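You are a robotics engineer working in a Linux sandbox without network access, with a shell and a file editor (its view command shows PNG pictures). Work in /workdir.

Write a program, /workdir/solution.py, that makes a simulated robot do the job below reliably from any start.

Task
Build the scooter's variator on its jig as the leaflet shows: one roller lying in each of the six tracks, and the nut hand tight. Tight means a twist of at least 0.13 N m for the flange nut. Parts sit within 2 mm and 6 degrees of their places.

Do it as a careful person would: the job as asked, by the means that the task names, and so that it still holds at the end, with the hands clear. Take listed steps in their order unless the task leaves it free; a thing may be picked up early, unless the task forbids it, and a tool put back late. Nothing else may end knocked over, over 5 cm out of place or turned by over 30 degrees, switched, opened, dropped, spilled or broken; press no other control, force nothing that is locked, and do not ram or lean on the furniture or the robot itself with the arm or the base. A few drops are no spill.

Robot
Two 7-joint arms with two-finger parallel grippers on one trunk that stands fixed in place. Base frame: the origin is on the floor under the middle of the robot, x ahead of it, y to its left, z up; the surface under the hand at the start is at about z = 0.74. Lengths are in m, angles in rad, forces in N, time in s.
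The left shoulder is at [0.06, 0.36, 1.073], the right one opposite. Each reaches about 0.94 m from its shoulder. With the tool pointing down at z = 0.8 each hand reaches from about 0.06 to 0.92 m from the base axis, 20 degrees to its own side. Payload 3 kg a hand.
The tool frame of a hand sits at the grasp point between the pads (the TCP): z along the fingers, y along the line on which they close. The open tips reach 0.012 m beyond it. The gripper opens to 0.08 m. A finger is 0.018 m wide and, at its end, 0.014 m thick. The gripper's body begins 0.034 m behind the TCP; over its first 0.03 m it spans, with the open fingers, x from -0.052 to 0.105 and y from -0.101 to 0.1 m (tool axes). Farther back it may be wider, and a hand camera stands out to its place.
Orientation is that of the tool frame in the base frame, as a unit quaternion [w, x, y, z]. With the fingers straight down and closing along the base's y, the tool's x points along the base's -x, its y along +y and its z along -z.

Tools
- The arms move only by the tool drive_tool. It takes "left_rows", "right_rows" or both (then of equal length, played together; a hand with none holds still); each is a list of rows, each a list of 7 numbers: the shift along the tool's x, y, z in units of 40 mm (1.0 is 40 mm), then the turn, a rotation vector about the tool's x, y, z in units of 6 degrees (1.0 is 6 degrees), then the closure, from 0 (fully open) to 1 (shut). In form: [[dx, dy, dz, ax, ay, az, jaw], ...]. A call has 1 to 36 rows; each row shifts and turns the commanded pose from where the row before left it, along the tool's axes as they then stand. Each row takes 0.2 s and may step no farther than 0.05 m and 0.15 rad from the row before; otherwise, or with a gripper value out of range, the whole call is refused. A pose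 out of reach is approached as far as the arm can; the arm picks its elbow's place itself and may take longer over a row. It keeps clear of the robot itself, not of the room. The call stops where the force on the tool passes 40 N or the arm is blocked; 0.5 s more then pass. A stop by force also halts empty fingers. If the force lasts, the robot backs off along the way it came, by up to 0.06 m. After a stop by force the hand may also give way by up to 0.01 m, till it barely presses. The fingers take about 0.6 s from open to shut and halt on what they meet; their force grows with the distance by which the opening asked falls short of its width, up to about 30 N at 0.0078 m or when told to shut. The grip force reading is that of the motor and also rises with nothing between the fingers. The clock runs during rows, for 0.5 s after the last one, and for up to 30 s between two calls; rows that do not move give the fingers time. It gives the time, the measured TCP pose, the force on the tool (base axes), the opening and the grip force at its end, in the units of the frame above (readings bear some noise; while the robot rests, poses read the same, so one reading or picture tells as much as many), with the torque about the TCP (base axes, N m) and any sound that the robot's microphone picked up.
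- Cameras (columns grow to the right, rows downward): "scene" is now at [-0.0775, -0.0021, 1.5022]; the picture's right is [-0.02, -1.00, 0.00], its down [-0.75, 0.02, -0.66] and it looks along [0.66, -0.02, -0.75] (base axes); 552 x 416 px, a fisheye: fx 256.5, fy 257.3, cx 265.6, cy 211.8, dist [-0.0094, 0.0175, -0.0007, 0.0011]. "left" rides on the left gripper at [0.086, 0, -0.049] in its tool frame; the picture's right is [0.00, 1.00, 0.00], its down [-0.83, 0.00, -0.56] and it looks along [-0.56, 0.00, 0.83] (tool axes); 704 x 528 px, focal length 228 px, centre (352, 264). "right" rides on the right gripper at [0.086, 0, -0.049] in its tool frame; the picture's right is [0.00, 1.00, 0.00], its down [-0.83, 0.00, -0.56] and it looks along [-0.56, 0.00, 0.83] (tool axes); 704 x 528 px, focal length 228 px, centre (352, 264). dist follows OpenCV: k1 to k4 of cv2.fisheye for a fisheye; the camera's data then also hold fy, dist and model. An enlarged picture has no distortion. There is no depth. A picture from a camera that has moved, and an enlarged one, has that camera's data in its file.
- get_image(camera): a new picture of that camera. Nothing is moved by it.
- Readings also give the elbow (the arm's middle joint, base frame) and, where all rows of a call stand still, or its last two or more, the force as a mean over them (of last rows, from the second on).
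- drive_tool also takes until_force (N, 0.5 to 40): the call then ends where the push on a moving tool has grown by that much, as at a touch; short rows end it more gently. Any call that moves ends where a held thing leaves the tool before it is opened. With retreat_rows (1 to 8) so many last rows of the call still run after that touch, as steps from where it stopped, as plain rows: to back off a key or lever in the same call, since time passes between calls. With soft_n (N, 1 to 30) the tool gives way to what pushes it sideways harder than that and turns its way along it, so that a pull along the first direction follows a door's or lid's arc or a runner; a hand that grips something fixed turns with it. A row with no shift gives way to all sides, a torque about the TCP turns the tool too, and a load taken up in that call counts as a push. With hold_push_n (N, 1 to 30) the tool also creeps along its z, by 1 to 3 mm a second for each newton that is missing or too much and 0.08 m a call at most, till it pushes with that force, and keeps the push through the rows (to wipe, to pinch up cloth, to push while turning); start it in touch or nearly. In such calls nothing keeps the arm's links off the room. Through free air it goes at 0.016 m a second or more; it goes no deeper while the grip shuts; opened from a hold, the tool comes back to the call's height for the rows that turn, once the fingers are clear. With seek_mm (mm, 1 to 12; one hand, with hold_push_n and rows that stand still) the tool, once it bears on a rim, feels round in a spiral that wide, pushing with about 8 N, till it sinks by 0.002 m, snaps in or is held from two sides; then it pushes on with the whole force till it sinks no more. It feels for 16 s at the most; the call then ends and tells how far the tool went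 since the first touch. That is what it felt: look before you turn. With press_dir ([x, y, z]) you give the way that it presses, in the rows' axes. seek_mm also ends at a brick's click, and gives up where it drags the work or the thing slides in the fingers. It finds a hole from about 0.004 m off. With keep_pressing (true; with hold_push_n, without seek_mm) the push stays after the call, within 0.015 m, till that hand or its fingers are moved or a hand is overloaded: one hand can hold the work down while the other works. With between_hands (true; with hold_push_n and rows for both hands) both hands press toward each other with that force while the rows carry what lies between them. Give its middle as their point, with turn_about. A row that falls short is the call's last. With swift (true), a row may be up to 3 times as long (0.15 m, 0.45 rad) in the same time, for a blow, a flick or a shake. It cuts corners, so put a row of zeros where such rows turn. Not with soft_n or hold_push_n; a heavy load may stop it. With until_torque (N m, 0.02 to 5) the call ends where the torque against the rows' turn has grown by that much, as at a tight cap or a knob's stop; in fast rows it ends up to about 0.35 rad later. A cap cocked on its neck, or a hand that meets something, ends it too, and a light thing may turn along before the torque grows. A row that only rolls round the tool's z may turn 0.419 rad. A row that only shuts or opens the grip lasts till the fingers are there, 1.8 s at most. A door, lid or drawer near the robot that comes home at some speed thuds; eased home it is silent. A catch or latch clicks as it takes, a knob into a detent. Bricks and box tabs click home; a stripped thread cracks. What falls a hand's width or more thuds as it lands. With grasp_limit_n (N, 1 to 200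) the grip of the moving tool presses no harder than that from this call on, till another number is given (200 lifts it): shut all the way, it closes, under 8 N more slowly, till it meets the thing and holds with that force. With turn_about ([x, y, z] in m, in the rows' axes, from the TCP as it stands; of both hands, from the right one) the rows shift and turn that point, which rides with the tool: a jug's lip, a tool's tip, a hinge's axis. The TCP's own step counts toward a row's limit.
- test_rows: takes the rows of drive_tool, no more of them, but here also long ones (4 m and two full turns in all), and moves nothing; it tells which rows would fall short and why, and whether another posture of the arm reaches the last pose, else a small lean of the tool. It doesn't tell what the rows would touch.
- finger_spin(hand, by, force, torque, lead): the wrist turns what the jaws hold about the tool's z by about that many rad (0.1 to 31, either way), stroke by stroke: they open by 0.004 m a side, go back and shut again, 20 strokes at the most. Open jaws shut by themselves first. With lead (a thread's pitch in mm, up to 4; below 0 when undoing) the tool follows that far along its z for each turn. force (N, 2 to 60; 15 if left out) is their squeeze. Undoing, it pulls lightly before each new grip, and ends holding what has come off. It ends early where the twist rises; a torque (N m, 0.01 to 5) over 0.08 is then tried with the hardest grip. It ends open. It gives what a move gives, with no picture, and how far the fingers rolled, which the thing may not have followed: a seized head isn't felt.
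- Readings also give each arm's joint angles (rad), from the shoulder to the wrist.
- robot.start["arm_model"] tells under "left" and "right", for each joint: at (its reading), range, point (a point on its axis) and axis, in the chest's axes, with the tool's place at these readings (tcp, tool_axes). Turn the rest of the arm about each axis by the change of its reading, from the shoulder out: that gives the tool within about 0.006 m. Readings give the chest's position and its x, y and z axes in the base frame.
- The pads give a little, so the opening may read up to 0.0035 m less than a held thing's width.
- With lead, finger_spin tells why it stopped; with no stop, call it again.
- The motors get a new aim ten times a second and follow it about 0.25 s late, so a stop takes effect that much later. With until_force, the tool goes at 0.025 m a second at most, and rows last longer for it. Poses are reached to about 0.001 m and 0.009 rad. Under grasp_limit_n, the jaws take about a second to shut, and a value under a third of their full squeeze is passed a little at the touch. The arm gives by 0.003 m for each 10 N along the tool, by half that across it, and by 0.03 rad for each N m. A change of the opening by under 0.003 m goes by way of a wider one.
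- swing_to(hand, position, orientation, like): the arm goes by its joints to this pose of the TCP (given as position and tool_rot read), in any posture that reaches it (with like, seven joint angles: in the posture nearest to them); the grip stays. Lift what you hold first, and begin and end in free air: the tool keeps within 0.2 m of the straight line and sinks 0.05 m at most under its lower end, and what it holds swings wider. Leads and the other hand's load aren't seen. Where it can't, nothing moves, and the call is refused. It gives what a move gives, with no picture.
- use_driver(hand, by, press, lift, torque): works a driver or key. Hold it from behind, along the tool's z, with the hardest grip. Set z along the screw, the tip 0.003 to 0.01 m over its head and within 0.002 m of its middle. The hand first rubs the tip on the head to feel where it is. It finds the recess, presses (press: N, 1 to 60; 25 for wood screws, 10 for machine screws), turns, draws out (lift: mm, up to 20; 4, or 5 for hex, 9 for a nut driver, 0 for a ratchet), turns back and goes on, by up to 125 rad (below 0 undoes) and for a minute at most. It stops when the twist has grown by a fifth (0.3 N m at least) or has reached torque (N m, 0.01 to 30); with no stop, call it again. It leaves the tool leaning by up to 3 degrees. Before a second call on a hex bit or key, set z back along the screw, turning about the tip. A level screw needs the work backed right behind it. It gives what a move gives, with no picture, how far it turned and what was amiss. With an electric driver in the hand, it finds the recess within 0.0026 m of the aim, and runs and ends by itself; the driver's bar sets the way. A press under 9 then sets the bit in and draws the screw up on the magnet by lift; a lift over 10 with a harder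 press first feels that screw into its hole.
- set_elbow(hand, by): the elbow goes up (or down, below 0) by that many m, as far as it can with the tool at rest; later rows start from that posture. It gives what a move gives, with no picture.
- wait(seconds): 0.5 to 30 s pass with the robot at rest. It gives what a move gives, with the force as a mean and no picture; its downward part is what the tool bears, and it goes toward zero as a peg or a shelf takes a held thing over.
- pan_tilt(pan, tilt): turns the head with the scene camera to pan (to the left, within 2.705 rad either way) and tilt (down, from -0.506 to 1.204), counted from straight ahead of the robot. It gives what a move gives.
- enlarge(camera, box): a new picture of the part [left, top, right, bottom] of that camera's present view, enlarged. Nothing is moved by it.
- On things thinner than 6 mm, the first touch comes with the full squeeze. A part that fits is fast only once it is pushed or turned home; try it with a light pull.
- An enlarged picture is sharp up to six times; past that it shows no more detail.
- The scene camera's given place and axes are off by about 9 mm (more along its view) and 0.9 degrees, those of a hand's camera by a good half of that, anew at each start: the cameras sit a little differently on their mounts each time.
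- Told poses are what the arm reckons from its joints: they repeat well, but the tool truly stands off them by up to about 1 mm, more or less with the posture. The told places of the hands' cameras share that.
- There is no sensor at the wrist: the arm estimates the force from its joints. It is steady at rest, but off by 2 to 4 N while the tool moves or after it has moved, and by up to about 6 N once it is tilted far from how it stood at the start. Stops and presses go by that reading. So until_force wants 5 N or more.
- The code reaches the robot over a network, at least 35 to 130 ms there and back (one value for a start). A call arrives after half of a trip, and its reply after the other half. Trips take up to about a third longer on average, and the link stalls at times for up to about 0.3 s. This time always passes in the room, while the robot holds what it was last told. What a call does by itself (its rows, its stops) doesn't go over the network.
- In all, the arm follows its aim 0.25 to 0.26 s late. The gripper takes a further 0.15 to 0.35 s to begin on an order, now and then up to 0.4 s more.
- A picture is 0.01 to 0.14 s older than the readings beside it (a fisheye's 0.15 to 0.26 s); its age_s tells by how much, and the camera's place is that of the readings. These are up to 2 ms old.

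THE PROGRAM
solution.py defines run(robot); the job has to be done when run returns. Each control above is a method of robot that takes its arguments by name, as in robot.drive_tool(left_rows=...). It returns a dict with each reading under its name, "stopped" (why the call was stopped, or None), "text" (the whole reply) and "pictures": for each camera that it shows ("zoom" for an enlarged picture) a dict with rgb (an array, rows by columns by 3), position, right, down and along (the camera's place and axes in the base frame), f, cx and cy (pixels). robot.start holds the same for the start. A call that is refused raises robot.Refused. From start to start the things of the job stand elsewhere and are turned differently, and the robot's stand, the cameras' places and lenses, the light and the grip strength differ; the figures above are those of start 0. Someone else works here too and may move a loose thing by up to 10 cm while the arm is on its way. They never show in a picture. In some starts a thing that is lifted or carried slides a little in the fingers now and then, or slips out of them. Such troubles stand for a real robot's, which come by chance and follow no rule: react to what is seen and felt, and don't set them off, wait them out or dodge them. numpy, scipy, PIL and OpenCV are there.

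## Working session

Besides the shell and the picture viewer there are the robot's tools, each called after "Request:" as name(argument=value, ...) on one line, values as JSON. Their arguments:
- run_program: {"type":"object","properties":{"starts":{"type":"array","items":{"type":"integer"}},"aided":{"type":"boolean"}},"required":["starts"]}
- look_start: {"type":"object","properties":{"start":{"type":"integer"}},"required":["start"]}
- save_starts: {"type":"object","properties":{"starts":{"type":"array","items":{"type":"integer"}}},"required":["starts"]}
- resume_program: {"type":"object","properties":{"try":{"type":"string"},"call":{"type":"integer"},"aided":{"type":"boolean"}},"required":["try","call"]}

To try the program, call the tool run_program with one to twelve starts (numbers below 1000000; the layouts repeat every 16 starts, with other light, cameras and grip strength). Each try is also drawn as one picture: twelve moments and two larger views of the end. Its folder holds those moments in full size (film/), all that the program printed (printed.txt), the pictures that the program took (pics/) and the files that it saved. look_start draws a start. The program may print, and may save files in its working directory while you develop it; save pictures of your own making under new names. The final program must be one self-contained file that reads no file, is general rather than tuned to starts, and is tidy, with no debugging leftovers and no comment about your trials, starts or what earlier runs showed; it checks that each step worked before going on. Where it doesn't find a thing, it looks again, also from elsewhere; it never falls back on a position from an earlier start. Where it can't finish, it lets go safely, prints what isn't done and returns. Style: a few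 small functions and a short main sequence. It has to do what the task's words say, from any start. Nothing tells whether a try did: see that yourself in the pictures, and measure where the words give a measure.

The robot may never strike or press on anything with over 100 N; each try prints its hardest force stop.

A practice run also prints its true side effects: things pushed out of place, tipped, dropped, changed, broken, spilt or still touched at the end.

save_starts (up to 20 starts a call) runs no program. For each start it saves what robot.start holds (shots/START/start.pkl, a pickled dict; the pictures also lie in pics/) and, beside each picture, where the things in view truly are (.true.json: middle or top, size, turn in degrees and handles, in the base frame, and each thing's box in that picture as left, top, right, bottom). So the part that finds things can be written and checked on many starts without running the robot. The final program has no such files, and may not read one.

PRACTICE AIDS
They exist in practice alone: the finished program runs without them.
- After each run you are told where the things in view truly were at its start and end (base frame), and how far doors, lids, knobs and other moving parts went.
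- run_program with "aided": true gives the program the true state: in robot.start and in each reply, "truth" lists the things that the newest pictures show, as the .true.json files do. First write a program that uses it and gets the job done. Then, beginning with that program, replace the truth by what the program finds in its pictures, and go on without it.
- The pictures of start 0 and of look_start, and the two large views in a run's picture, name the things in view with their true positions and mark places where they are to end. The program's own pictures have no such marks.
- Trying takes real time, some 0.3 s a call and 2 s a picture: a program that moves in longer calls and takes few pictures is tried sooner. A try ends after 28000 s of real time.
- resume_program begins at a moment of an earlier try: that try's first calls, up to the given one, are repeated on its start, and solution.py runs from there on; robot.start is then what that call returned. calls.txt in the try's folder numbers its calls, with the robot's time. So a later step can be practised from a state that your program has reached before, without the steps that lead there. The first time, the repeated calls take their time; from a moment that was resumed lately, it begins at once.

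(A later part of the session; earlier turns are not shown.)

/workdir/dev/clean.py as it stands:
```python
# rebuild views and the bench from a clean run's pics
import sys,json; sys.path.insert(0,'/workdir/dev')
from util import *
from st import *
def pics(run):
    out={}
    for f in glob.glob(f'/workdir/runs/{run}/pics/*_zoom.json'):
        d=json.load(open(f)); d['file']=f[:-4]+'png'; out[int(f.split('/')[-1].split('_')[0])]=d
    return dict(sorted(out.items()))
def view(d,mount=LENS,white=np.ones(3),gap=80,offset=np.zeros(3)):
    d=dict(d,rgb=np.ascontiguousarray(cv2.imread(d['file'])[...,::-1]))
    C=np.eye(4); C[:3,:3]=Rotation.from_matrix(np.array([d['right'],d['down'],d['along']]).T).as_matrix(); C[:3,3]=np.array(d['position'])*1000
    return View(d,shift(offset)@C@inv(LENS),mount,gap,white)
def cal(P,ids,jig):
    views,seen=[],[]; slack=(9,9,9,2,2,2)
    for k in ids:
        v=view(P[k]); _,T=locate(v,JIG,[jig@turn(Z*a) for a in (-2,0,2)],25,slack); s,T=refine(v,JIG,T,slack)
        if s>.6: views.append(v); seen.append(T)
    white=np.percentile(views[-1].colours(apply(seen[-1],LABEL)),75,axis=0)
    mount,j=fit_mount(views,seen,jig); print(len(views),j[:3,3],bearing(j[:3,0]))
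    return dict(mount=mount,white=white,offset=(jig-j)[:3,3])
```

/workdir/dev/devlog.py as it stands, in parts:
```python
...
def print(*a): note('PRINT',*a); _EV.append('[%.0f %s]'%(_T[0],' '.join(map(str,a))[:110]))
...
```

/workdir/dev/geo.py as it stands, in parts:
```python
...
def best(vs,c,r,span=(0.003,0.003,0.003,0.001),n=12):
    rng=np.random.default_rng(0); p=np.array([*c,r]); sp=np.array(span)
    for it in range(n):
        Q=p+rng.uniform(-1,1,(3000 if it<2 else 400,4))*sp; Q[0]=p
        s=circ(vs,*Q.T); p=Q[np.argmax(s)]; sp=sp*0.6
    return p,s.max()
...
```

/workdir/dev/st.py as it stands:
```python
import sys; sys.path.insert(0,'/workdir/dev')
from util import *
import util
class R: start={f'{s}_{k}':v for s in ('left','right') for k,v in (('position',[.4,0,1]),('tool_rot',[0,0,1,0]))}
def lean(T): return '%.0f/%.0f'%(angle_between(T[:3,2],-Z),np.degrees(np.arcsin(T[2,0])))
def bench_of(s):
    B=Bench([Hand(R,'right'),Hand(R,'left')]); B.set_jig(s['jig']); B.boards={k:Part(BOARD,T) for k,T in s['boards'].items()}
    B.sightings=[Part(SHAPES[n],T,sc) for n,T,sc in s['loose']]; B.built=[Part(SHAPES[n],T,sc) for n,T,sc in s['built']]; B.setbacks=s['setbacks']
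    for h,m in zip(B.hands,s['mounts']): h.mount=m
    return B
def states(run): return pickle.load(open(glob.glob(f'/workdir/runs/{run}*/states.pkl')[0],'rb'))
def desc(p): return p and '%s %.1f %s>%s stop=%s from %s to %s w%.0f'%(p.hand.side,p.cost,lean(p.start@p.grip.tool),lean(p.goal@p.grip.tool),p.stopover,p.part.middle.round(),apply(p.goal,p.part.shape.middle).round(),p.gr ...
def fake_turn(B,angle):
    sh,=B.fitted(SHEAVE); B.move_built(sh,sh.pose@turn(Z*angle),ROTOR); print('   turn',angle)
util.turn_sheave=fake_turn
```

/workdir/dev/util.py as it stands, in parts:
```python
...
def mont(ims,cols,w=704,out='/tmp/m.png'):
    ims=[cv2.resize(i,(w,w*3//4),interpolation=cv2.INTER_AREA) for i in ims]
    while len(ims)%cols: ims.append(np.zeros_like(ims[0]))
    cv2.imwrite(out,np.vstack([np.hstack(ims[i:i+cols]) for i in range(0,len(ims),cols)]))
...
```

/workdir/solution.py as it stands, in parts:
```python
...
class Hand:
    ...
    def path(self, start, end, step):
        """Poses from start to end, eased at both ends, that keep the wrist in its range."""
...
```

Request:
run_program(starts=[210,211,212,213,214,215,216,217,218,219,220,221])

```text
start 210: the program ran to its end; ended at 896 s after 441 calls; force stops 0; side effects: none; picture: runs/051_start210/film.png
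truly, at the start (base frame, m): dark shim middle [0.611, 0.309, 0.763], turned -90.0 degrees; steel sleeve middle [0.597, 0.409, 0.754], turned 156.0 degrees; sliding sheave middle [0.72, 0.38, 0.762], turned 174.0 degrees; ramp plate middle [0.706, 0.143, 0.77], turned -90.0 degrees; bright washer middle [0.61, 0.179, 0.763], turned -90.0 degrees; roller weight middle [0.569, -0.274, 0.748], turned -99.0 degrees; roller weight middle [0.611, -0.372, 0.76], turned -1.0 degrees; roller weight middle [0.828, -0.228, 0.748], turned -70.0 degrees; roller weight middle [0.586, -0.516, 0.748], turned -88.0 degrees; roller weight middle [0.714, -0.219, 0.76], turned -133.0 degrees; roller weight middle [0.562, -0.228, 0.748], turned -131.0 degrees; guide bush middle [0.696, -0.289, 0.759], turned -88.0 degrees; guide bush middle [0.544, -0.395, 0.747], turned -165.0 degrees; guide bush middle [0.74, -0.185, 0.747], turned -3.0 degrees; flange nut middle [0.819, 0.115, 0.747], turned -79.0 degrees; roller board middle [0.69, -0.335, 0.749], turned -90.0 degrees
truly, at the end (base frame, m): dark shim middle [0.765, -0.06, 0.788], turned 17.0 degrees; steel sleeve middle [0.765, -0.06, 0.803], turned -118.0 degrees; sliding sheave middle [0.765, -0.059, 0.808], turned -86.0 degrees; ramp plate middle [0.767, -0.063, 0.823], turned 33.0 degrees; bright washer middle [0.765, -0.06, 0.831], turned -133.0 degrees; roller weight middle [0.766, -0.081, 0.807], turned 94.0 degrees; roller weight middle [0.746, -0.05, 0.807], turned -26.0 degrees; roller weight middle [0.747, -0.071, 0.807], turned 32.0 degrees; roller weight middle [0.763, -0.038, 0.807], turned -87.0 degrees; roller weight middle [0.783, -0.047, 0.807], turned -146.0 degrees; roller weight middle [0.785, -0.068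, 0.807], turned 154.0 degrees; guide bush middle [0.732, -0.061, 0.821], turned 0.0 degrees; guide bush middle [0.783, -0.087, 0.821], turned -35.0 degrees; guide bush middle [0.78, -0.03, 0.821], turned -4.0 degrees; flange nut middle [0.765, -0.06, 0.839], turned 93.0 degrees; roller board middle [0.69, -0.335, 0.749], turned -90.0 degrees

start 211: the program ran to its end; ended at 1000 s after 538 calls; force stops 0; side effects: none; picture: runs/051_start211/film.png
truly, at the start (base frame, m): dark shim middle [0.68, 0.365, 0.763], turned -90.0 degrees; steel sleeve middle [0.75, 0.433, 0.754], turned -23.0 degrees; sliding sheave middle [0.78, 0.335, 0.772], turned -90.0 degrees; ramp plate middle [0.776, 0.2, 0.771], turned -90.0 degrees; bright washer middle [0.68, 0.235, 0.763], turned -90.0 degrees; roller weight middle [0.679, -0.454, 0.748], turned -125.0 degrees; roller weight middle [0.656, -0.396, 0.76], turned 80.0 degrees; roller weight middle [0.675, -0.171, 0.76], turned 37.0 degrees; roller weight middle [0.768, -0.153, 0.76], turned -26.0 degrees; roller weight middle [0.632, -0.434, 0.748], turned 179.0 degrees; roller weight middle [0.609, -0.287, 0.748], turned -120.0 degrees; guide bush middle [0.714, -0.247, 0.759], turned 178.0 degrees; guide bush middle [0.705, -0.119, 0.747], turned -148.0 degrees; guide bush middle [0.712, -0.299, 0.759], turned -13.0 degrees; flange nut middle [0.599, 0.095, 0.747], turned -168.0 degrees; sheave board middle [0.74, 0.265, 0.753], turned -90.0 degrees
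truly, at the end (base frame, m): dark shim middle [0.815, -0.01, 0.788], turned -125.0 degrees; steel sleeve middle [0.815, -0.01, 0.803], turned 20.0 degrees; sliding sheave middle [0.815, -0.011, 0.808], turned -89.0 degrees; ramp plate middle [0.811, -0.01, 0.823], turned -90.0 degrees; bright washer middle [0.814, -0.009, 0.831], turned 78.0 degrees; roller weight middle [0.833, 0.0, 0.807], turned -149.0 degrees; roller weight middle [0.796, 0.0, 0.807], turned -30.0 degrees; roller weight middle [0.815, 0.011, 0.807], turned -90.0 degrees; roller weight middle [0.796, -0.022, 0.807], turned -148.0 degrees; roller weight middle [0.815, -0.032, 0.807], turned 91.0 degrees; roller weight middle [0.833, -0.021, 0.807], turned 150.0 degrees; guide bush middle [0.831, 0.018, 0.821], turned 82.0 degrees; guide bush middle [0.782, -0.011, 0.821], turned -63.0 degrees; guide bush middle [0.831, -0.039, 0.821], turned -157.0 degrees; flange nut middle [0.815, -0.01, 0.839], turned -116.0 degrees

start 212: the program ran to its end; ended at 1172 s after 600 calls; force stops 0; side effects: none; picture: runs/051_start212/film.png
truly, at the start (base frame, m): dark shim middle [0.68, 0.415, 0.763], turned -90.0 degrees; steel sleeve middle [0.618, 0.254, 0.754], turned 94.0 degrees; sliding sheave middle [0.76, 0.488, 0.762], turned -100.0 degrees; ramp plate middle [0.776, 0.25, 0.771], turned -90.0 degrees; bright washer middle [0.68, 0.285, 0.763], turned -90.0 degrees; roller weight middle [0.756, -0.41, 0.748], turned -109.0 degrees; roller weight middle [0.604, -0.093, 0.748], turned 36.0 degrees; roller weight middle [0.771, -0.372, 0.76], turned -8.0 degrees; roller weight middle [0.658, -0.133, 0.76], turned -46.0 degrees; roller weight middle [0.658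, -0.023, 0.748], turned 7.0 degrees; roller weight middle [0.713, -0.08, 0.748], turned -18.0 degrees; guide bush middle [0.595, -0.257, 0.747], turned 14.0 degrees; guide bush middle [0.711, -0.118, 0.759], turned -140.0 degrees; guide bush middle [0.791, -0.06, 0.747], turned -172.0 degrees; flange nut middle [0.61, -0.012, 0.747], turned 0.0 degrees; roller board middle [0.74, -0.235, 0.749], turned -90.0 degrees
truly, at the end (base frame, m): dark shim middle [0.815, 0.04, 0.788], turned -55.0 degrees; steel sleeve middle [0.815, 0.04, 0.803], turned 144.0 degrees; sliding sheave middle [0.815, 0.04, 0.808], turned 31.0 degrees; ramp plate middle [0.817, 0.043, 0.823], turned 150.0 degrees; bright washer middle [0.815, 0.04, 0.831], turned 106.0 degrees; roller weight middle [0.796, 0.029, 0.807], turned 31.0 degrees; roller weight middle [0.833, 0.05, 0.807], turned 29.0 degrees; roller weight middle [0.796, 0.05, 0.807], turned -28.0 degrees; roller weight middle [0.833, 0.029, 0.807], turned 148.0 degrees; roller weight middle [0.814, 0.061, 0.807], turned 91.0 degrees; roller weight middle [0.815, 0.018, 0.807], turned 91.0 degrees; guide bush middle [0.831, 0.068, 0.821], turned -166.0 degrees; guide bush middle [0.781, 0.039, 0.821], turned -99.0 degrees; guide bush middle [0.831, 0.011, 0.821], turned -172.0 degrees; flange nut middle [0.815, 0.04, 0.839], turned -180.0 degrees; sheave board middle [0.74, 0.315, 0.753], turned -90.0 degrees
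Setback: the guide bush does not sit in its place.

start 213: the program ran to its end; ended at 823 s after 417 calls; force stops 0; side effects: none; picture: runs/051_start213/film.png
truly, at the start (base frame, m): dark shim middle [0.576, 0.369, 0.763], turned -95.0 degrees; steel sleeve middle [0.664, 0.109, 0.754], turned -98.0 degrees; sliding sheave middle [0.566, 0.456, 0.759], turned 163.0 degrees; ramp plate middle [0.658, 0.196, 0.77], turned -95.0 degrees; bright washer middle [0.565, 0.239, 0.763], turned -95.0 degrees; roller weight middle [0.618, -0.02, 0.748], turned -26.0 degrees; roller weight middle [0.548, -0.372, 0.76], turned -48.0 degrees; roller weight middle [0.648, -0.349, 0.76], turned 177.0 degrees; roller weight middle [0.75, -0.216, 0.748], turned -153.0 degrees; roller weight middle [0.507, -0.226, 0.748], turned 7.0 degrees; roller weight middle [0.71, -0.422, 0.76], turned 6.0 degrees; guide bush middle [0.493, -0.269, 0.747], turned 57.0 degrees; guide bush middle [0.499, -0.005, 0.747], turned -47.0 degrees; guide bush middle [0.507, -0.378, 0.747], turned -116.0 degrees; flange nut middle [0.705, 0.414, 0.75], turned 176.0 degrees; roller board middle [0.64, -0.285, 0.749], turned -90.0 degrees
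truly, at the end (base frame, m): dark shim middle [0.715, -0.01, 0.788], turned 148.0 degrees; steel sleeve middle [0.715, -0.01, 0.803], turned -89.0 degrees; sliding sheave middle [0.715, -0.009, 0.808], turned 153.0 degrees; ramp plate middle [0.717, -0.006, 0.823], turned 152.0 degrees; bright washer middle [0.715, -0.01, 0.831], turned -140.0 degrees; roller weight middle [0.697, -0.02, 0.807], turned -147.0 degrees; roller weight middle [0.714, 0.012, 0.807], turned 91.0 degrees; roller weight middle [0.734, -0.019, 0.807], turned 152.0 degrees; roller weight middle [0.733, 0.002, 0.807], turned -143.0 degrees; roller weight middle [0.696, 0.0, 0.807], turned 153.0 degrees; roller weight middle [0.716, -0.031, 0.807], turned -86.0 degrees; guide bush middle [0.73, 0.02, 0.821], turned 40.0 degrees; guide bush middle [0.682, -0.01, 0.821], turned -20.0 degrees; guide bush middle [0.732, -0.037, 0.821], turned -7.0 degrees; flange nut middle [0.715, -0.01, 0.839], turned 166.0 degrees; roller board middle [0.64, -0.285, 0.749], turned -90.0 degrees

start 214: the program ran to its end; ended at 1014 s after 502 calls; force stops 0; side effects: none; picture: runs/051_start214/film.png
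truly, at the start (base frame, m): dark shim middle [0.68, 0.265, 0.763], turned -90.0 degrees; steel sleeve middle [0.679, 0.351, 0.754], turned -8.0 degrees; sliding sheave middle [0.762, 0.337, 0.762], turned -19.0 degrees; ramp plate middle [0.776, 0.1, 0.771], turned -90.0 degrees; bright washer middle [0.68, 0.135, 0.763], turned -90.0 degrees; roller weight middle [0.664, -0.052, 0.748], turned 28.0 degrees; roller weight middle [0.633, -0.551, 0.748], turned -121.0 degrees; roller weight middle [0.752, -0.339, 0.76], turned 46.0 degrees; roller weight middle [0.62, -0.243, 0.748], turned 170.0 degrees; roller weight middle [0.754, -0.488, 0.76], turned 177.0 degrees; roller weight middle [0.697, -0.212, 0.748], turned 133.0 degrees; guide bush middle [0.816, -0.261, 0.759], turned -36.0 degrees; guide bush middle [0.653, -0.093, 0.747], turned -109.0 degrees; guide bush middle [0.596, -0.492, 0.747], turned -73.0 degrees; flange nut middle [0.687, -0.13, 0.747], turned -167.0 degrees; sheave board middle [0.74, 0.165, 0.753], turned -90.0 degrees
truly, at the end (base frame, m): dark shim middle [0.815, -0.11, 0.788], turned -93.0 degrees; steel sleeve middle [0.815, -0.11, 0.803], turned -138.0 degrees; sliding sheave middle [0.815, -0.109, 0.808], turned -87.0 degrees; ramp plate middle [0.817, -0.106, 0.823], turned 153.0 degrees; bright washer middle [0.815, -0.111, 0.831], turned -104.0 degrees; roller weight middle [0.833, -0.098, 0.807], turned -148.0 degrees; roller weight middle [0.796, -0.099, 0.807], turned -28.0 degrees; roller weight middle [0.816, -0.131, 0.807], turned -86.0 degrees; roller weight middle [0.814, -0.088, 0.807], turned -86.0 degrees; roller weight middle [0.834, -0.119, 0.807], turned -30.0 degrees; roller weight middle [0.797,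 -0.121, 0.807], turned 34.0 degrees; guide bush middle [0.833, -0.137, 0.821], turned -19.0 degrees; guide bush middle [0.782, -0.111, 0.821], turned -114.0 degrees; guide bush middle [0.83, -0.08, 0.821], turned 63.0 degrees; flange nut middle [0.815, -0.11, 0.839], turned -65.0 degrees; roller board middle [0.74, -0.385, 0.749], turned -90.0 degrees
Setback: the guide bush does not sit in its place.
Setback: the right hand was stopped: out of reach.

start 215: the program ran to its end; ended at 825 s after 442 calls; force stops 0; side effects: none; picture: runs/051_start215/film.png
truly, at the start (base frame, m): dark shim middle [0.53, 0.415, 0.763], turned -90.0 degrees; steel sleeve middle [0.508, 0.024, 0.754], turned 41.0 degrees; sliding sheave middle [0.63, 0.385, 0.772], turned -90.0 degrees; ramp plate middle [0.626, 0.25, 0.771], turned -90.0 degrees; bright washer middle [0.53, 0.285, 0.763], turned -90.0 degrees; roller weight middle [0.457, 0.07, 0.748], turned -174.0 degrees; roller weight middle [0.475, -0.25, 0.748], turned -59.0 degrees; roller weight middle [0.467, -0.331, 0.748], turned 45.0 degrees; roller weight middle [0.573, -0.326, 0.76], turned -2.0 degrees; roller weight middle [0.67, -0.22, 0.76], turned 1.0 degrees; roller weight middle [0.548, -0.397, 0.748], turned -51.0 degrees; guide bush middle [0.456, -0.179, 0.747], turned 26.0 degrees; guide bush middle [0.62, -0.099, 0.759], turned -14.0 degrees; guide bush middle [0.539, -0.372, 0.759], turned -80.0 degrees; flange nut middle [0.457, 0.305, 0.747], turned -20.0 degrees; roller board middle [0.59, -0.235, 0.749], turned -90.0 degrees
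truly, at the end (base frame, m): dark shim middle [0.665, 0.041, 0.788], turned -135.0 degrees; steel sleeve middle [0.665, 0.04, 0.803], turned 30.0 degrees; sliding sheave middle [0.665, 0.04, 0.808], turned -88.0 degrees; ramp plate middle [0.661, 0.04, 0.823], turned -90.0 degrees; bright washer middle [0.664, 0.04, 0.831], turned -149.0 degrees; roller weight middle [0.646, 0.051, 0.807], turned -30.0 degrees; roller weight middle [0.646, 0.029, 0.807], turned -147.0 degrees; roller weight middle [0.664, 0.062, 0.807], turned 90.0 degrees; roller weight middle [0.665, 0.019, 0.807], turned 92.0 degrees; guide bush middle [0.682, 0.012, 0.821], turned 8.0 degrees; guide bush middle [0.632, 0.039, 0.821], turned -12.0 degrees; guide bush middle [0.68, 0.069, 0.821], turned -52.0 degrees; flange nut middle [0.665, 0.04, 0.839], turned -73.0 degrees; sheave board middle [0.59, 0.315, 0.753], turned -90.0 degrees; white wiping cloth middle [0.778, 0.571, 0.763], its own corners [[0.792, 0.481, 0.741], [0.803, 0.565, 0.741], [0.785, 0.655, 0.741], [0.774, 0.498, 0.749]], 18% lying open; roller board middle [0.59, -0.235, 0.749], turned -90.0 degrees
Setback: the steel sleeve has slipped out of the fingers.
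Setback: the roller has slipped out of the fingers.

start 216: the program ran to its end; ended at 788 s after 417 calls; force stops 0; side effects: none; picture: runs/051_start216/film.png
truly, at the start (base frame, m): dark shim middle [0.57, 0.306, 0.763], turned -93.0 degrees; steel sleeve middle [0.51, -0.064, 0.754], turned 24.0 degrees; sliding sheave middle [0.668, 0.271, 0.771], turned -93.0 degrees; ramp plate middle [0.657, 0.137, 0.77], turned -93.0 degrees; bright washer middle [0.563, 0.177, 0.763], turned -93.0 degrees; roller weight middle [0.651, -0.416, 0.76], turned -115.0 degrees; roller weight middle [0.548, -0.403, 0.76], turned -124.0 degrees; roller weight middle [0.504, -0.436, 0.748], turned -179.0 degrees; roller weight middle [0.597, -0.247, 0.76], turned 0.0 degrees; roller weight middle [0.77, -0.274, 0.748], turned -116.0 degrees; roller weight middle [0.613, -0.564, 0.748], turned -90.0 degrees; guide bush middle [0.572, -0.495, 0.759], turned -114.0 degrees; guide bush middle [0.667, -0.554, 0.747], turned 18.0 degrees; guide bush middle [0.517, -0.286, 0.747], turned 88.0 degrees; flange nut middle [0.572, -0.2, 0.747], turned -100.0 degrees; sheave board middle [0.624, 0.203, 0.753], turned -93.0 degrees
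truly, at the end (base frame, m): dark shim middle [0.714, -0.11, 0.788], turned 91.0 degrees; steel sleeve middle [0.715, -0.11, 0.803], turned 7.0 degrees; sliding sheave middle [0.715, -0.11, 0.808], turned 153.0 degrees; ramp plate middle [0.711, -0.11, 0.823], turned -88.0 degrees; bright washer middle [0.715, -0.11, 0.831], turned -150.0 degrees; roller weight middle [0.714, -0.089, 0.807], turned -88.0 degrees; roller weight middle [0.734, -0.12, 0.807], turned 154.0 degrees; roller weight middle [0.717, -0.132, 0.807], turned 93.0 degrees; roller weight middle [0.697, -0.122, 0.807], turned 32.0 degrees; guide bush middle [0.683, -0.112, 0.821], turned -111.0 degrees; guide bush middle [0.731, -0.081, 0.821], turned 62.0 degrees; guide bush middle [0.733, -0.138, 0.821], turned 45.0 degrees; flange nut middle [0.715, -0.11, 0.839], turned -147.0 degrees; roller board middle [0.64, -0.385, 0.749], turned -90.0 degrees
Setback: the guide bush does not sit in its place.

start 217: the program ran to its end; ended at 1241 s after 658 calls; force stops 0; side effects: none; picture: runs/051_start217/film.png
truly, at the start (base frame, m): dark shim middle [0.696, 0.377, 0.763], turned -91.0 degrees; steel sleeve middle [0.811, 0.291, 0.766], turned -14.0 degrees; sliding sheave middle [0.764, 0.463, 0.759], turned 168.0 degrees; ramp plate middle [0.79, 0.211, 0.77], turned -91.0 degrees; bright washer middle [0.695, 0.247, 0.763], turned -91.0 degrees; roller weight middle [0.871, -0.151, 0.76], turned -124.0 degrees; roller weight middle [0.714, -0.111, 0.748], turned 179.0 degrees; roller weight middle [0.842, -0.254, 0.76], turned -47.0 degrees; roller weight middle [0.831, -0.423, 0.76], turned -175.0 degrees; roller weight middle [0.764, -0.184, 0.76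], turned -179.0 degrees; roller weight middle [0.647, -0.234, 0.748], turned 146.0 degrees; guide bush middle [0.738, -0.402, 0.759], turned -119.0 degrees; guide bush middle [0.648, -0.415, 0.747], turned 137.0 degrees; guide bush middle [0.763, -0.088, 0.747], turned 56.0 degrees; flange nut middle [0.69, 0.024, 0.747], turned 156.0 degrees; sheave board middle [0.755, 0.276, 0.753], turned -91.0 degrees
truly, at the end (base frame, m): dark shim middle [0.865, -0.01, 0.788], turned 39.0 degrees; steel sleeve middle [0.865, -0.009, 0.803], turned 118.0 degrees; sliding sheave middle [0.865, -0.009, 0.808], turned 151.0 degrees; ramp plate middle [0.867, -0.006, 0.823], turned 149.0 degrees; bright washer middle [0.865, -0.01, 0.831], turned 27.0 degrees; roller weight middle [0.884, -0.019, 0.807], turned 151.0 degrees; roller weight middle [0.847, -0.02, 0.807], turned 29.0 degrees; roller weight middle [0.884, 0.002, 0.807], turned -150.0 degrees; roller weight middle [0.865, 0.013, 0.807], turned -88.0 degrees; roller weight middle [0.866, -0.03, 0.807], turned 91.0 degrees; roller weight middle [0.847, 0.001, 0.807], turned -29.0 degrees; guide bush middle [0.882, 0.02, 0.821], turned -14.0 degrees; guide bush middle [0.882, -0.037, 0.821], turned 142.0 degrees; guide bush middle [0.832, -0.009, 0.821], turned 82.0 degrees; flange nut middle [0.865, -0.009, 0.839], turned -164.0 degrees
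Setback: the roller does not go into its track.

start 218: the program ran to its end; ended at 1081 s after 524 calls; force stops 0; side effects: none; picture: runs/051_start218/film.png
truly, at the start (base frame, m): dark shim middle [0.658, 0.253, 0.763], turned -90.0 degrees; steel sleeve middle [0.656, -0.039, 0.754], turned -22.0 degrees; sliding sheave middle [0.758, 0.222, 0.771], turned -90.0 degrees; ramp plate middle [0.753, 0.087, 0.77], turned -90.0 degrees; bright washer middle [0.657, 0.123, 0.763], turned -90.0 degrees; roller weight middle [0.628, -0.294, 0.746], turned -90.0 degrees; roller weight middle [0.861, -0.31, 0.748], turned 160.0 degrees; roller weight middle [0.758, -0.513, 0.76], turned -51.0 degrees; roller weight middle [0.821, -0.233, 0.748], turned 73.0 degrees; roller weight middle [0.669, -0.423, 0.76], turned -180.0 degrees; roller weight middle [0.601, -0.268, 0.748], turned -130.0 degrees; guide bush middle [0.898, -0.285, 0.747], turned 82.0 degrees; guide bush middle [0.716, -0.17, 0.747], turned -95.0 degrees; guide bush middle [0.626, -0.404, 0.747], turned 68.0 degrees; flange nut middle [0.635, -0.148, 0.747], turned -137.0 degrees; roller board middle [0.74, -0.385, 0.749], turned -90.0 degrees
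truly, at the end (base frame, m): dark shim middle [0.815, -0.11, 0.788], turned -5.0 degrees; steel sleeve middle [0.815, -0.109, 0.803], turned -136.0 degrees; sliding sheave middle [0.815, -0.109, 0.808], turned 154.0 degrees; ramp plate middle [0.817, -0.106, 0.823], turned 153.0 degrees; bright washer middle [0.815, -0.11, 0.831], turned -110.0 degrees; roller weight middle [0.796, -0.1, 0.807], turned 154.0 degrees; roller weight middle [0.814, -0.088, 0.807], turned 93.0 degrees; roller weight middle [0.833, -0.097, 0.807], turned 34.0 degrees; roller weight middle [0.797, -0.121, 0.807], turned 34.0 degrees; roller weight middle [0.817, -0.131, 0.807], turned 94.0 degrees; roller weight middle [0.835, -0.118, 0.807], turned 155.0 degrees; guide bush middle [0.83, -0.079, 0.821], turned 42.0 degrees; guide bush middle [0.782, -0.111, 0.821], turned -83.0 degrees; guide bush middle [0.833, -0.136, 0.821], turned -129.0 degrees; flange nut middle [0.815, -0.11, 0.839], turned -20.0 degrees; roller board middle [0.74, -0.385, 0.749], turned -90.0 degrees
Setback: the fingers missed the roller.
Setback: the roller has shifted in the fingers.
Setback: the bright washer has slipped out of the fingers.

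start 219: the program ran to its end; ended at 797 s after 415 calls; force stops 0; side effects: none; picture: runs/051_start219/film.png
truly, at the start (base frame, m): dark shim middle [0.505, 0.248, 0.763], turned -84.0 degrees; steel sleeve middle [0.61, 0.346, 0.754], turned -61.0 degrees; sliding sheave middle [0.608, 0.229, 0.771], turned -84.0 degrees; ramp plate middle [0.618, 0.094, 0.77], turned -84.0 degrees; bright washer middle [0.519, 0.119, 0.763], turned -84.0 degrees; roller weight middle [0.475, -0.321, 0.748], turned -94.0 degrees; roller weight middle [0.516, -0.417, 0.76], turned 129.0 degrees; roller weight middle [0.582, -0.421, 0.76], turned -34.0 degrees; roller weight middle [0.565, -0.552, 0.746], turned 142.0 degrees; roller weight middle [0.499, -0.088, 0.748], turned -26.0 degrees; roller weight middle [0.532, -0.22, 0.748], turned -47.0 degrees; guide bush middle [0.64, -0.512, 0.759], turned 41.0 degrees; guide bush middle [0.684, -0.252, 0.759], turned -151.0 degrees; guide bush middle [0.6, -0.258, 0.759], turned -151.0 degrees; flange nut middle [0.558, -0.079, 0.747], turned 17.0 degrees; roller board middle [0.59, -0.385, 0.749], turned -90.0 degrees
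truly, at the end (base frame, m): dark shim middle [0.665, -0.11, 0.788], turned -114.0 degrees; steel sleeve middle [0.665, -0.11, 0.803], turned 163.0 degrees; sliding sheave middle [0.665, -0.11, 0.808], turned -88.0 degrees; ramp plate middle [0.661, -0.11, 0.823], turned -88.0 degrees; bright washer middle [0.665, -0.11, 0.831], turned -52.0 degrees; roller weight middle [0.647, -0.1, 0.807], turned -29.0 degrees; roller weight middle [0.685, -0.12, 0.807], turned -28.0 degrees; roller weight middle [0.666, -0.132, 0.807], turned 93.0 degrees; roller weight middle [0.683, -0.098, 0.807], turned 32.0 degrees; roller weight middle [0.647, -0.122, 0.807], turned -146.0 degrees; guide bush middle [0.633, -0.111, 0.821], turned 68.0 degrees; guide bush middle [0.681, -0.081, 0.821], turned 178.0 degrees; guide bush middle [0.683, -0.138, 0.821], turned 169.0 degrees; flange nut middle [0.665, -0.11, 0.839], turned 30.0 degrees; roller board middle [0.59, -0.385, 0.749], turned -90.0 degrees; white wiping cloth middle [0.778, 0.421, 0.763], its own corners [[0.792, 0.331, 0.741], [0.804, 0.415, 0.741], [0.785, 0.505, 0.741], [0.774, 0.348, 0.749]], 18% lying open
Setback: the fingers missed the roller.

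start 220: the program ran to its end; ended at 917 s after 467 calls; force stops 0; side effects: none; picture: runs/051_start220/film.png
truly, at the start (base frame, m): dark shim middle [0.68, 0.215, 0.763], turned -90.0 degrees; steel sleeve middle [0.782, 0.269, 0.754], turned -88.0 degrees; sliding sheave middle [0.78, 0.185, 0.772], turned -90.0 degrees; ramp plate middle [0.776, 0.05, 0.771], turned -90.0 degrees; bright washer middle [0.68, 0.085, 0.763], turned -90.0 degrees; roller weight middle [0.731, -0.482, 0.76], turned 103.0 degrees; roller weight middle [0.668, -0.206, 0.748], turned 142.0 degrees; roller weight middle [0.723, -0.4, 0.76], turned -105.0 degrees; roller weight middle [0.632, -0.377, 0.76], turned 99.0 degrees; roller weight middle [0.714, -0.292, 0.76], turned -40.0 degrees; roller weight middle [0.636, -0.545, 0.76], turned 136.0 degrees; guide bush middle [0.702, -0.167, 0.747], turned 65.0 degrees; guide bush middle [0.788, -0.421, 0.759], turned -25.0 degrees; guide bush middle [0.75, -0.446, 0.759], turned 78.0 degrees; flange nut middle [0.611, 0.166, 0.747], turned -61.0 degrees; roller board middle [0.716, -0.431, 0.749], turned -92.0 degrees
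truly, at the end (base frame, m): dark shim middle [0.815, -0.159, 0.788], turned -18.0 degrees; steel sleeve middle [0.815, -0.16, 0.803], turned -145.0 degrees; sliding sheave middle [0.816, -0.16, 0.808], turned 34.0 degrees; ramp plate middle [0.817, -0.156, 0.823], turned 153.0 degrees; bright washer middle [0.815, -0.16, 0.831], turned -129.0 degrees; roller weight middle [0.815, -0.138, 0.807], turned 94.0 degrees; roller weight middle [0.798, -0.172, 0.807], turned 34.0 degrees; roller weight middle [0.835, -0.169, 0.807], turned -27.0 degrees; roller weight middle [0.797, -0.15, 0.807], turned 156.0 degrees; roller weight middle [0.818, -0.181, 0.807], turned -87.0 degrees; guide bush middle [0.831, -0.13, 0.821], turned 70.0 degrees; guide bush middle [0.834, -0.187, 0.821], turned 135.0 degrees; guide bush middle [0.783, -0.161, 0.821], turned 89.0 degrees; flange nut middle [0.815, -0.16, 0.839], turned -98.0 degrees; roller board middle [0.716, -0.431, 0.749], turned -92.0 degrees
Setback: the steel sleeve has slipped out of the fingers.

start 221: the program ran to its end; ended at 1081 s after 571 calls; force stops 0; side effects: none; picture: runs/051_start221/film.png
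truly, at the start (base frame, m): dark shim middle [0.73, 0.265, 0.763], turned -90.0 degrees; steel sleeve middle [0.66, 0.147, 0.75], turned -93.0 degrees; sliding sheave middle [0.735, 0.362, 0.759], turned -124.0 degrees; ramp plate middle [0.826, 0.1, 0.771], turned -90.0 degrees; bright washer middle [0.73, 0.135, 0.763], turned -90.0 degrees; roller weight middle [0.658, -0.518, 0.748], turned -18.0 degrees; roller weight middle [0.68, -0.372, 0.748], turned 67.0 degrees; roller weight middle [0.851, -0.36, 0.76], turned 134.0 degrees; roller weight middle [0.66, -0.115, 0.748], turned -47.0 degrees; roller weight middle [0.751, -0.446, 0.76], turned -167.0 degrees; roller weight middle [0.754, -0.203, 0.748], turned -13.0 degrees; guide bush middle [0.798, -0.505, 0.759], turned 25.0 degrees; guide bush middle [0.758, -0.498, 0.759], turned -63.0 degrees; guide bush middle [0.723, -0.168, 0.747], turned 120.0 degrees; flange nut middle [0.776, 0.2, 0.759], turned -112.0 degrees; sheave board middle [0.79, 0.165, 0.753], turned -90.0 degrees
truly, at the end (base frame, m): dark shim middle [0.865, -0.11, 0.788], turned -150.0 degrees; steel sleeve middle [0.865, -0.11, 0.803], turned 136.0 degrees; sliding sheave middle [0.865, -0.11, 0.808], turned -88.0 degrees; ramp plate middle [0.861, -0.11, 0.823], turned -89.0 degrees; bright washer middle [0.865, -0.11, 0.831], turned -102.0 degrees; roller weight middle [0.866, -0.131, 0.807], turned -87.0 degrees; roller weight middle [0.884, -0.12, 0.807], turned -28.0 degrees; roller weight middle [0.883, -0.099, 0.807], turned 31.0 degrees; roller weight middle [0.847, -0.122, 0.807], turned -148.0 degrees; roller weight middle [0.846, -0.1, 0.807], turned 153.0 degrees; guide bush middle [0.832, -0.111, 0.821],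 turned 67.0 degrees; guide bush middle [0.882, -0.138, 0.821], turned 131.0 degrees; guide bush middle [0.881, -0.081, 0.821], turned 117.0 degrees; flange nut middle [0.865, -0.11, 0.839], turned -118.0 degrees
```

```bash
cd /workdir; export OMP_NUM_THREADS=1; cat > /tmp/six.py <<'E'
import sys; sys.path.insert(0,'/workdir/dev')
from clean import *
ims=[]
for s in range(210,222):
    P=pics(f'051_start{s}'); best=None; rows=[]
    for k,d in P.items():
        if k<100 or not 500<d['f']<800: continue
        im=cv2.imread(d['file']); h=cv2.cvtColor(cv2.resize(im,(176,132)),cv2.COLOR_BGR2HSV)
        blue=((h[...,0]>98)&(h[...,0]<120)&(h[...,1]>110)&(h[...,2]>35)).mean(); yel=((h[...,0]>15)&(h[...,0]<35)&(h[...,1]>100)).mean()
        if d['position'][2]>.92 and d['along'][2]<-.85 and blue>.012 and yel<.03: best=(k,im)
    im=(255*(best[1]/255.)**.7).astype('u1'); cv2.putText(im,f'{s}/{best[0]}',(8,40),0,1.3,(0,255,255),3); ims.append(im)
mont(ims,4,w=400)
E
python /tmp/six.py; cmp solution.py runs/051_start221/solution.py && echo same
```

```text
same
```

View /tmp/m.png

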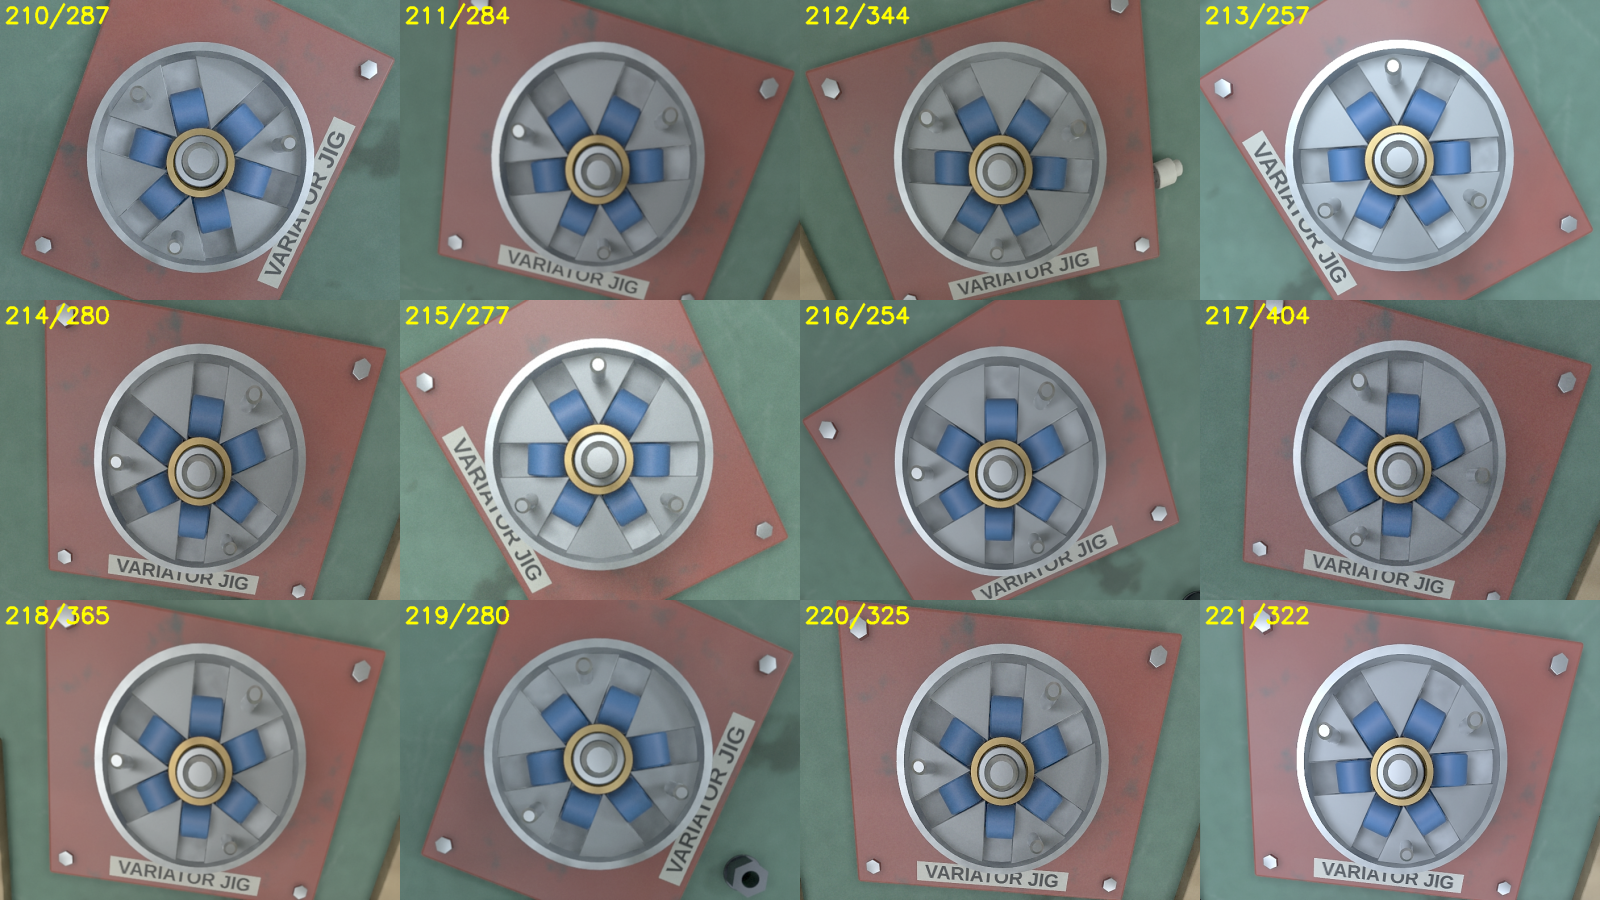

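```bash
cd /workdir; for s in 213 217 221; do echo $s; tail -14 runs/051_start$s/calls.txt; done; cp solution.py dev/final_v11.py; cat > solution.py <<'E'
import numpy as np


def run(robot):
    r = robot.start
    side = min(("left", "right"), key=lambda s: r[f"{s}_position"][2])

    def show(tag, r):
        q = r[f"{side}_tool_rot"]
        print(tag, side, "z", r[f"{side}_position"][2], "width", r[f"{side}_width"], "grip", r[f"{side}_gripper_force"],
              "torque", r[f"{side}_wrist_torque"], "force", r[f"{side}_wrist_force"], "rot", q)

    show("after the last stroke", r)
    show("held, at rest", robot.wait(seconds=1))
    robot.drive_tool(**{f"{side}_rows": [[0, 0, 0, 0, 0, 0, 0.63]]})
    show("open, at rest", robot.wait(seconds=1))
E
```

```text
213
404 802.7 s drive_tool
405 803.7 s drive_tool
406 803.7 s enlarge
407 807.0 s drive_tool
408 808.1 s drive_tool
409 810.0 s drive_tool
410 811.2 s drive_tool
411 812.5 s drive_tool
412 814.4 s drive_tool
413 815.8 s drive_tool
414 816.7 s drive_tool
415 818.1 s drive_tool
416 822.6 s drive_tool
417 823.4 s swing_to
217
645 1216.0 s drive_tool
646 1217.9 s drive_tool
647 1219.1 s drive_tool
648 1220.2 s drive_tool
649 1221.4 s drive_tool
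650 1224.1 s drive_tool
651 1225.2 s drive_tool
652 1226.4 s drive_tool
653 1228.4 s drive_tool
654 1229.8 s drive_tool
655 1230.7 s drive_tool
656 1232.1 s drive_tool
657 1236.9 s drive_tool
658 1241.1 s swing_to
221
558 1061.0 s drive_tool
559 1062.2 s drive_tool
560 1063.5 s drive_tool
561 1064.7 s drive_tool
562 1065.7 s drive_tool
563 1067.8 s drive_tool
564 1069.0 s drive_tool
565 1070.4 s drive_tool
566 1071.4 s drive_tool
567 1072.8 s drive_tool
568 1074.0 s drive_tool
569 1075.5 s drive_tool
570 1079.9 s drive_tool
571 1081.1 s swing_to
```

Request:
resume_program(try="051_start213", call=411)

```text
start 213: the program ran to its end; ended at 818 s after 3 calls; force stops 0; side effects: none; picture: runs/052_start213/film.png
truly, at the start (base frame, m): dark shim middle [0.576, 0.369, 0.763], turned -95.0 degrees; steel sleeve middle [0.664, 0.109, 0.754], turned -98.0 degrees; sliding sheave middle [0.566, 0.456, 0.759], turned 163.0 degrees; ramp plate middle [0.658, 0.196, 0.77], turned -95.0 degrees; bright washer middle [0.565, 0.239, 0.763], turned -95.0 degrees; roller weight middle [0.618, -0.02, 0.748], turned -26.0 degrees; roller weight middle [0.548, -0.372, 0.76], turned -48.0 degrees; roller weight middle [0.648, -0.349, 0.76], turned 177.0 degrees; roller weight middle [0.75, -0.216, 0.748], turned -153.0 degrees; roller weight middle [0.507, -0.226, 0.748], turned 7.0 degrees; roller weight middle [0.71, -0.422, 0.76], turned 6.0 degrees; guide bush middle [0.493, -0.269, 0.747], turned 57.0 degrees; guide bush middle [0.499, -0.005, 0.747], turned -47.0 degrees; guide bush middle [0.507, -0.378, 0.747], turned -116.0 degrees; flange nut middle [0.705, 0.414, 0.75], turned 176.0 degrees; roller board middle [0.64, -0.285,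 0.749], turned -90.0 degrees
truly, at the end (base frame, m): dark shim middle [0.715, -0.01, 0.788], turned 148.0 degrees; steel sleeve middle [0.715, -0.01, 0.803], turned -89.0 degrees; sliding sheave middle [0.715, -0.009, 0.808], turned 153.0 degrees; ramp plate middle [0.717, -0.006, 0.823], turned 152.0 degrees; bright washer middle [0.715, -0.01, 0.831], turned -140.0 degrees; roller weight middle [0.697, -0.02, 0.807], turned -147.0 degrees; roller weight middle [0.714, 0.012, 0.807], turned 91.0 degrees; roller weight middle [0.734, -0.019, 0.807], turned 152.0 degrees; roller weight middle [0.733, 0.002, 0.807], turned -143.0 degrees; roller weight middle [0.696, 0.0, 0.807], turned 153.0 degrees; roller weight middle [0.716, -0.031, 0.807], turned -86.0 degrees; guide bush middle [0.73, 0.02, 0.821], turned 40.0 degrees; guide bush middle [0.682, -0.01, 0.821], turned -20.0 degrees; guide bush middle [0.732, -0.037, 0.821], turned -7.0 degrees; flange nut middle [0.715, -0.01, 0.839], turned 166.0 degrees; variator jig middle [0.715, -0.01, 0.792], turned -90.0 degrees
after the last stroke right z 0.8475 width 0.0198 grip 28.7 torque [-0.06, -0.15, 0.13] force [-0.4, 1.9, -0.8] rot [0.002, -0.539, 0.842, 0.002]
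held, at rest right z 0.8475 width 0.0198 grip 29.0 torque [0.05, 0.05, 0.02] force [-0.6, 2.4, -0.4] rot [0.001, -0.54, 0.842, 0.002]
open, at rest right z 0.8475 width 0.0298 grip 0.1 torque [-0.16, -0.02, -0.03] force [-0.6, 0.9, -0.5] rot [0.001, -0.536, 0.844, 0.002]
```

Request:
resume_program(try="051_start217", call=652)

```text
start 217: the program ran to its end; ended at 1232 s after 3 calls; force stops 0; side effects: none; picture: runs/053_start217/film.png
truly, at the start (base frame, m): dark shim middle [0.696, 0.377, 0.763], turned -91.0 degrees; steel sleeve middle [0.811, 0.291, 0.766], turned -14.0 degrees; sliding sheave middle [0.764, 0.463, 0.759], turned 168.0 degrees; ramp plate middle [0.79, 0.211, 0.77], turned -91.0 degrees; bright washer middle [0.695, 0.247, 0.763], turned -91.0 degrees; roller weight middle [0.871, -0.151, 0.76], turned -124.0 degrees; roller weight middle [0.714, -0.111, 0.748], turned 179.0 degrees; roller weight middle [0.842, -0.254, 0.76], turned -47.0 degrees; roller weight middle [0.831, -0.423, 0.76], turned -175.0 degrees; roller weight middle [0.764, -0.184, 0.76], turned -179.0 degrees; roller weight middle [0.647, -0.234, 0.748], turned 146.0 degrees; guide bush middle [0.738, -0.402, 0.759], turned -119.0 degrees; guide bush middle [0.648, -0.415, 0.747], turned 137.0 degrees; guide bush middle [0.763, -0.088, 0.747], turned 56.0 degrees; flange nut middle [0.69, 0.024, 0.747], turned 156.0 degrees; sheave board middle [0.755, 0.276, 0.753], turned -91.0 degrees
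truly, at the end (base frame, m): dark shim middle [0.865, -0.01, 0.788], turned 39.0 degrees; steel sleeve middle [0.865, -0.009, 0.803], turned 118.0 degrees; sliding sheave middle [0.865, -0.009, 0.808], turned 151.0 degrees; ramp plate middle [0.867, -0.006, 0.823], turned 149.0 degrees; bright washer middle [0.865, -0.01, 0.831], turned 27.0 degrees; roller weight middle [0.884, -0.019, 0.807], turned 150.0 degrees; roller weight middle [0.847, -0.02, 0.807], turned 29.0 degrees; roller weight middle [0.884, 0.002, 0.807], turned -150.0 degrees; roller weight middle [0.865, 0.013, 0.807], turned -88.0 degrees; roller weight middle [0.866, -0.03, 0.807], turned 91.0 degrees; roller weight middle [0.847, 0.001, 0.807], turned -29.0 degrees; guide bush middle [0.882, 0.02, 0.821], turned -14.0 degrees; guide bush middle [0.882, -0.037, 0.821], turned 142.0 degrees; guide bush middle [0.832, -0.009, 0.821], turned 82.0 degrees; flange nut middle [0.865, -0.009, 0.839], turned -164.0 degrees; variator jig middle [0.865, -0.009, 0.792], turned -90.0 degrees
after the last stroke right z 0.8515 width 0.0207 grip 34.3 torque [-0.14, 0.14, -0.06] force [-2.2, 3.6, 1.9] rot [0.32, -0.207, 0.922, 0.071]
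held, at rest right z 0.8515 width 0.0207 grip 35.0 torque [-0.14, 0.3, 0.16] force [1.1, 2.5, 2.0] rot [0.321, -0.205, 0.922, 0.069]
open, at rest right z 0.8515 width 0.0296 grip 0.1 torque [-0.17, 0.19, -0.1] force [0.7, 2.9, 1.8] rot [0.321, -0.205, 0.922, 0.069]
```

```bash
cd /workdir; cp dev/final_v11.py solution.py; cmp solution.py runs/051_start221/solution.py && echo restored
```

```text
restored
```

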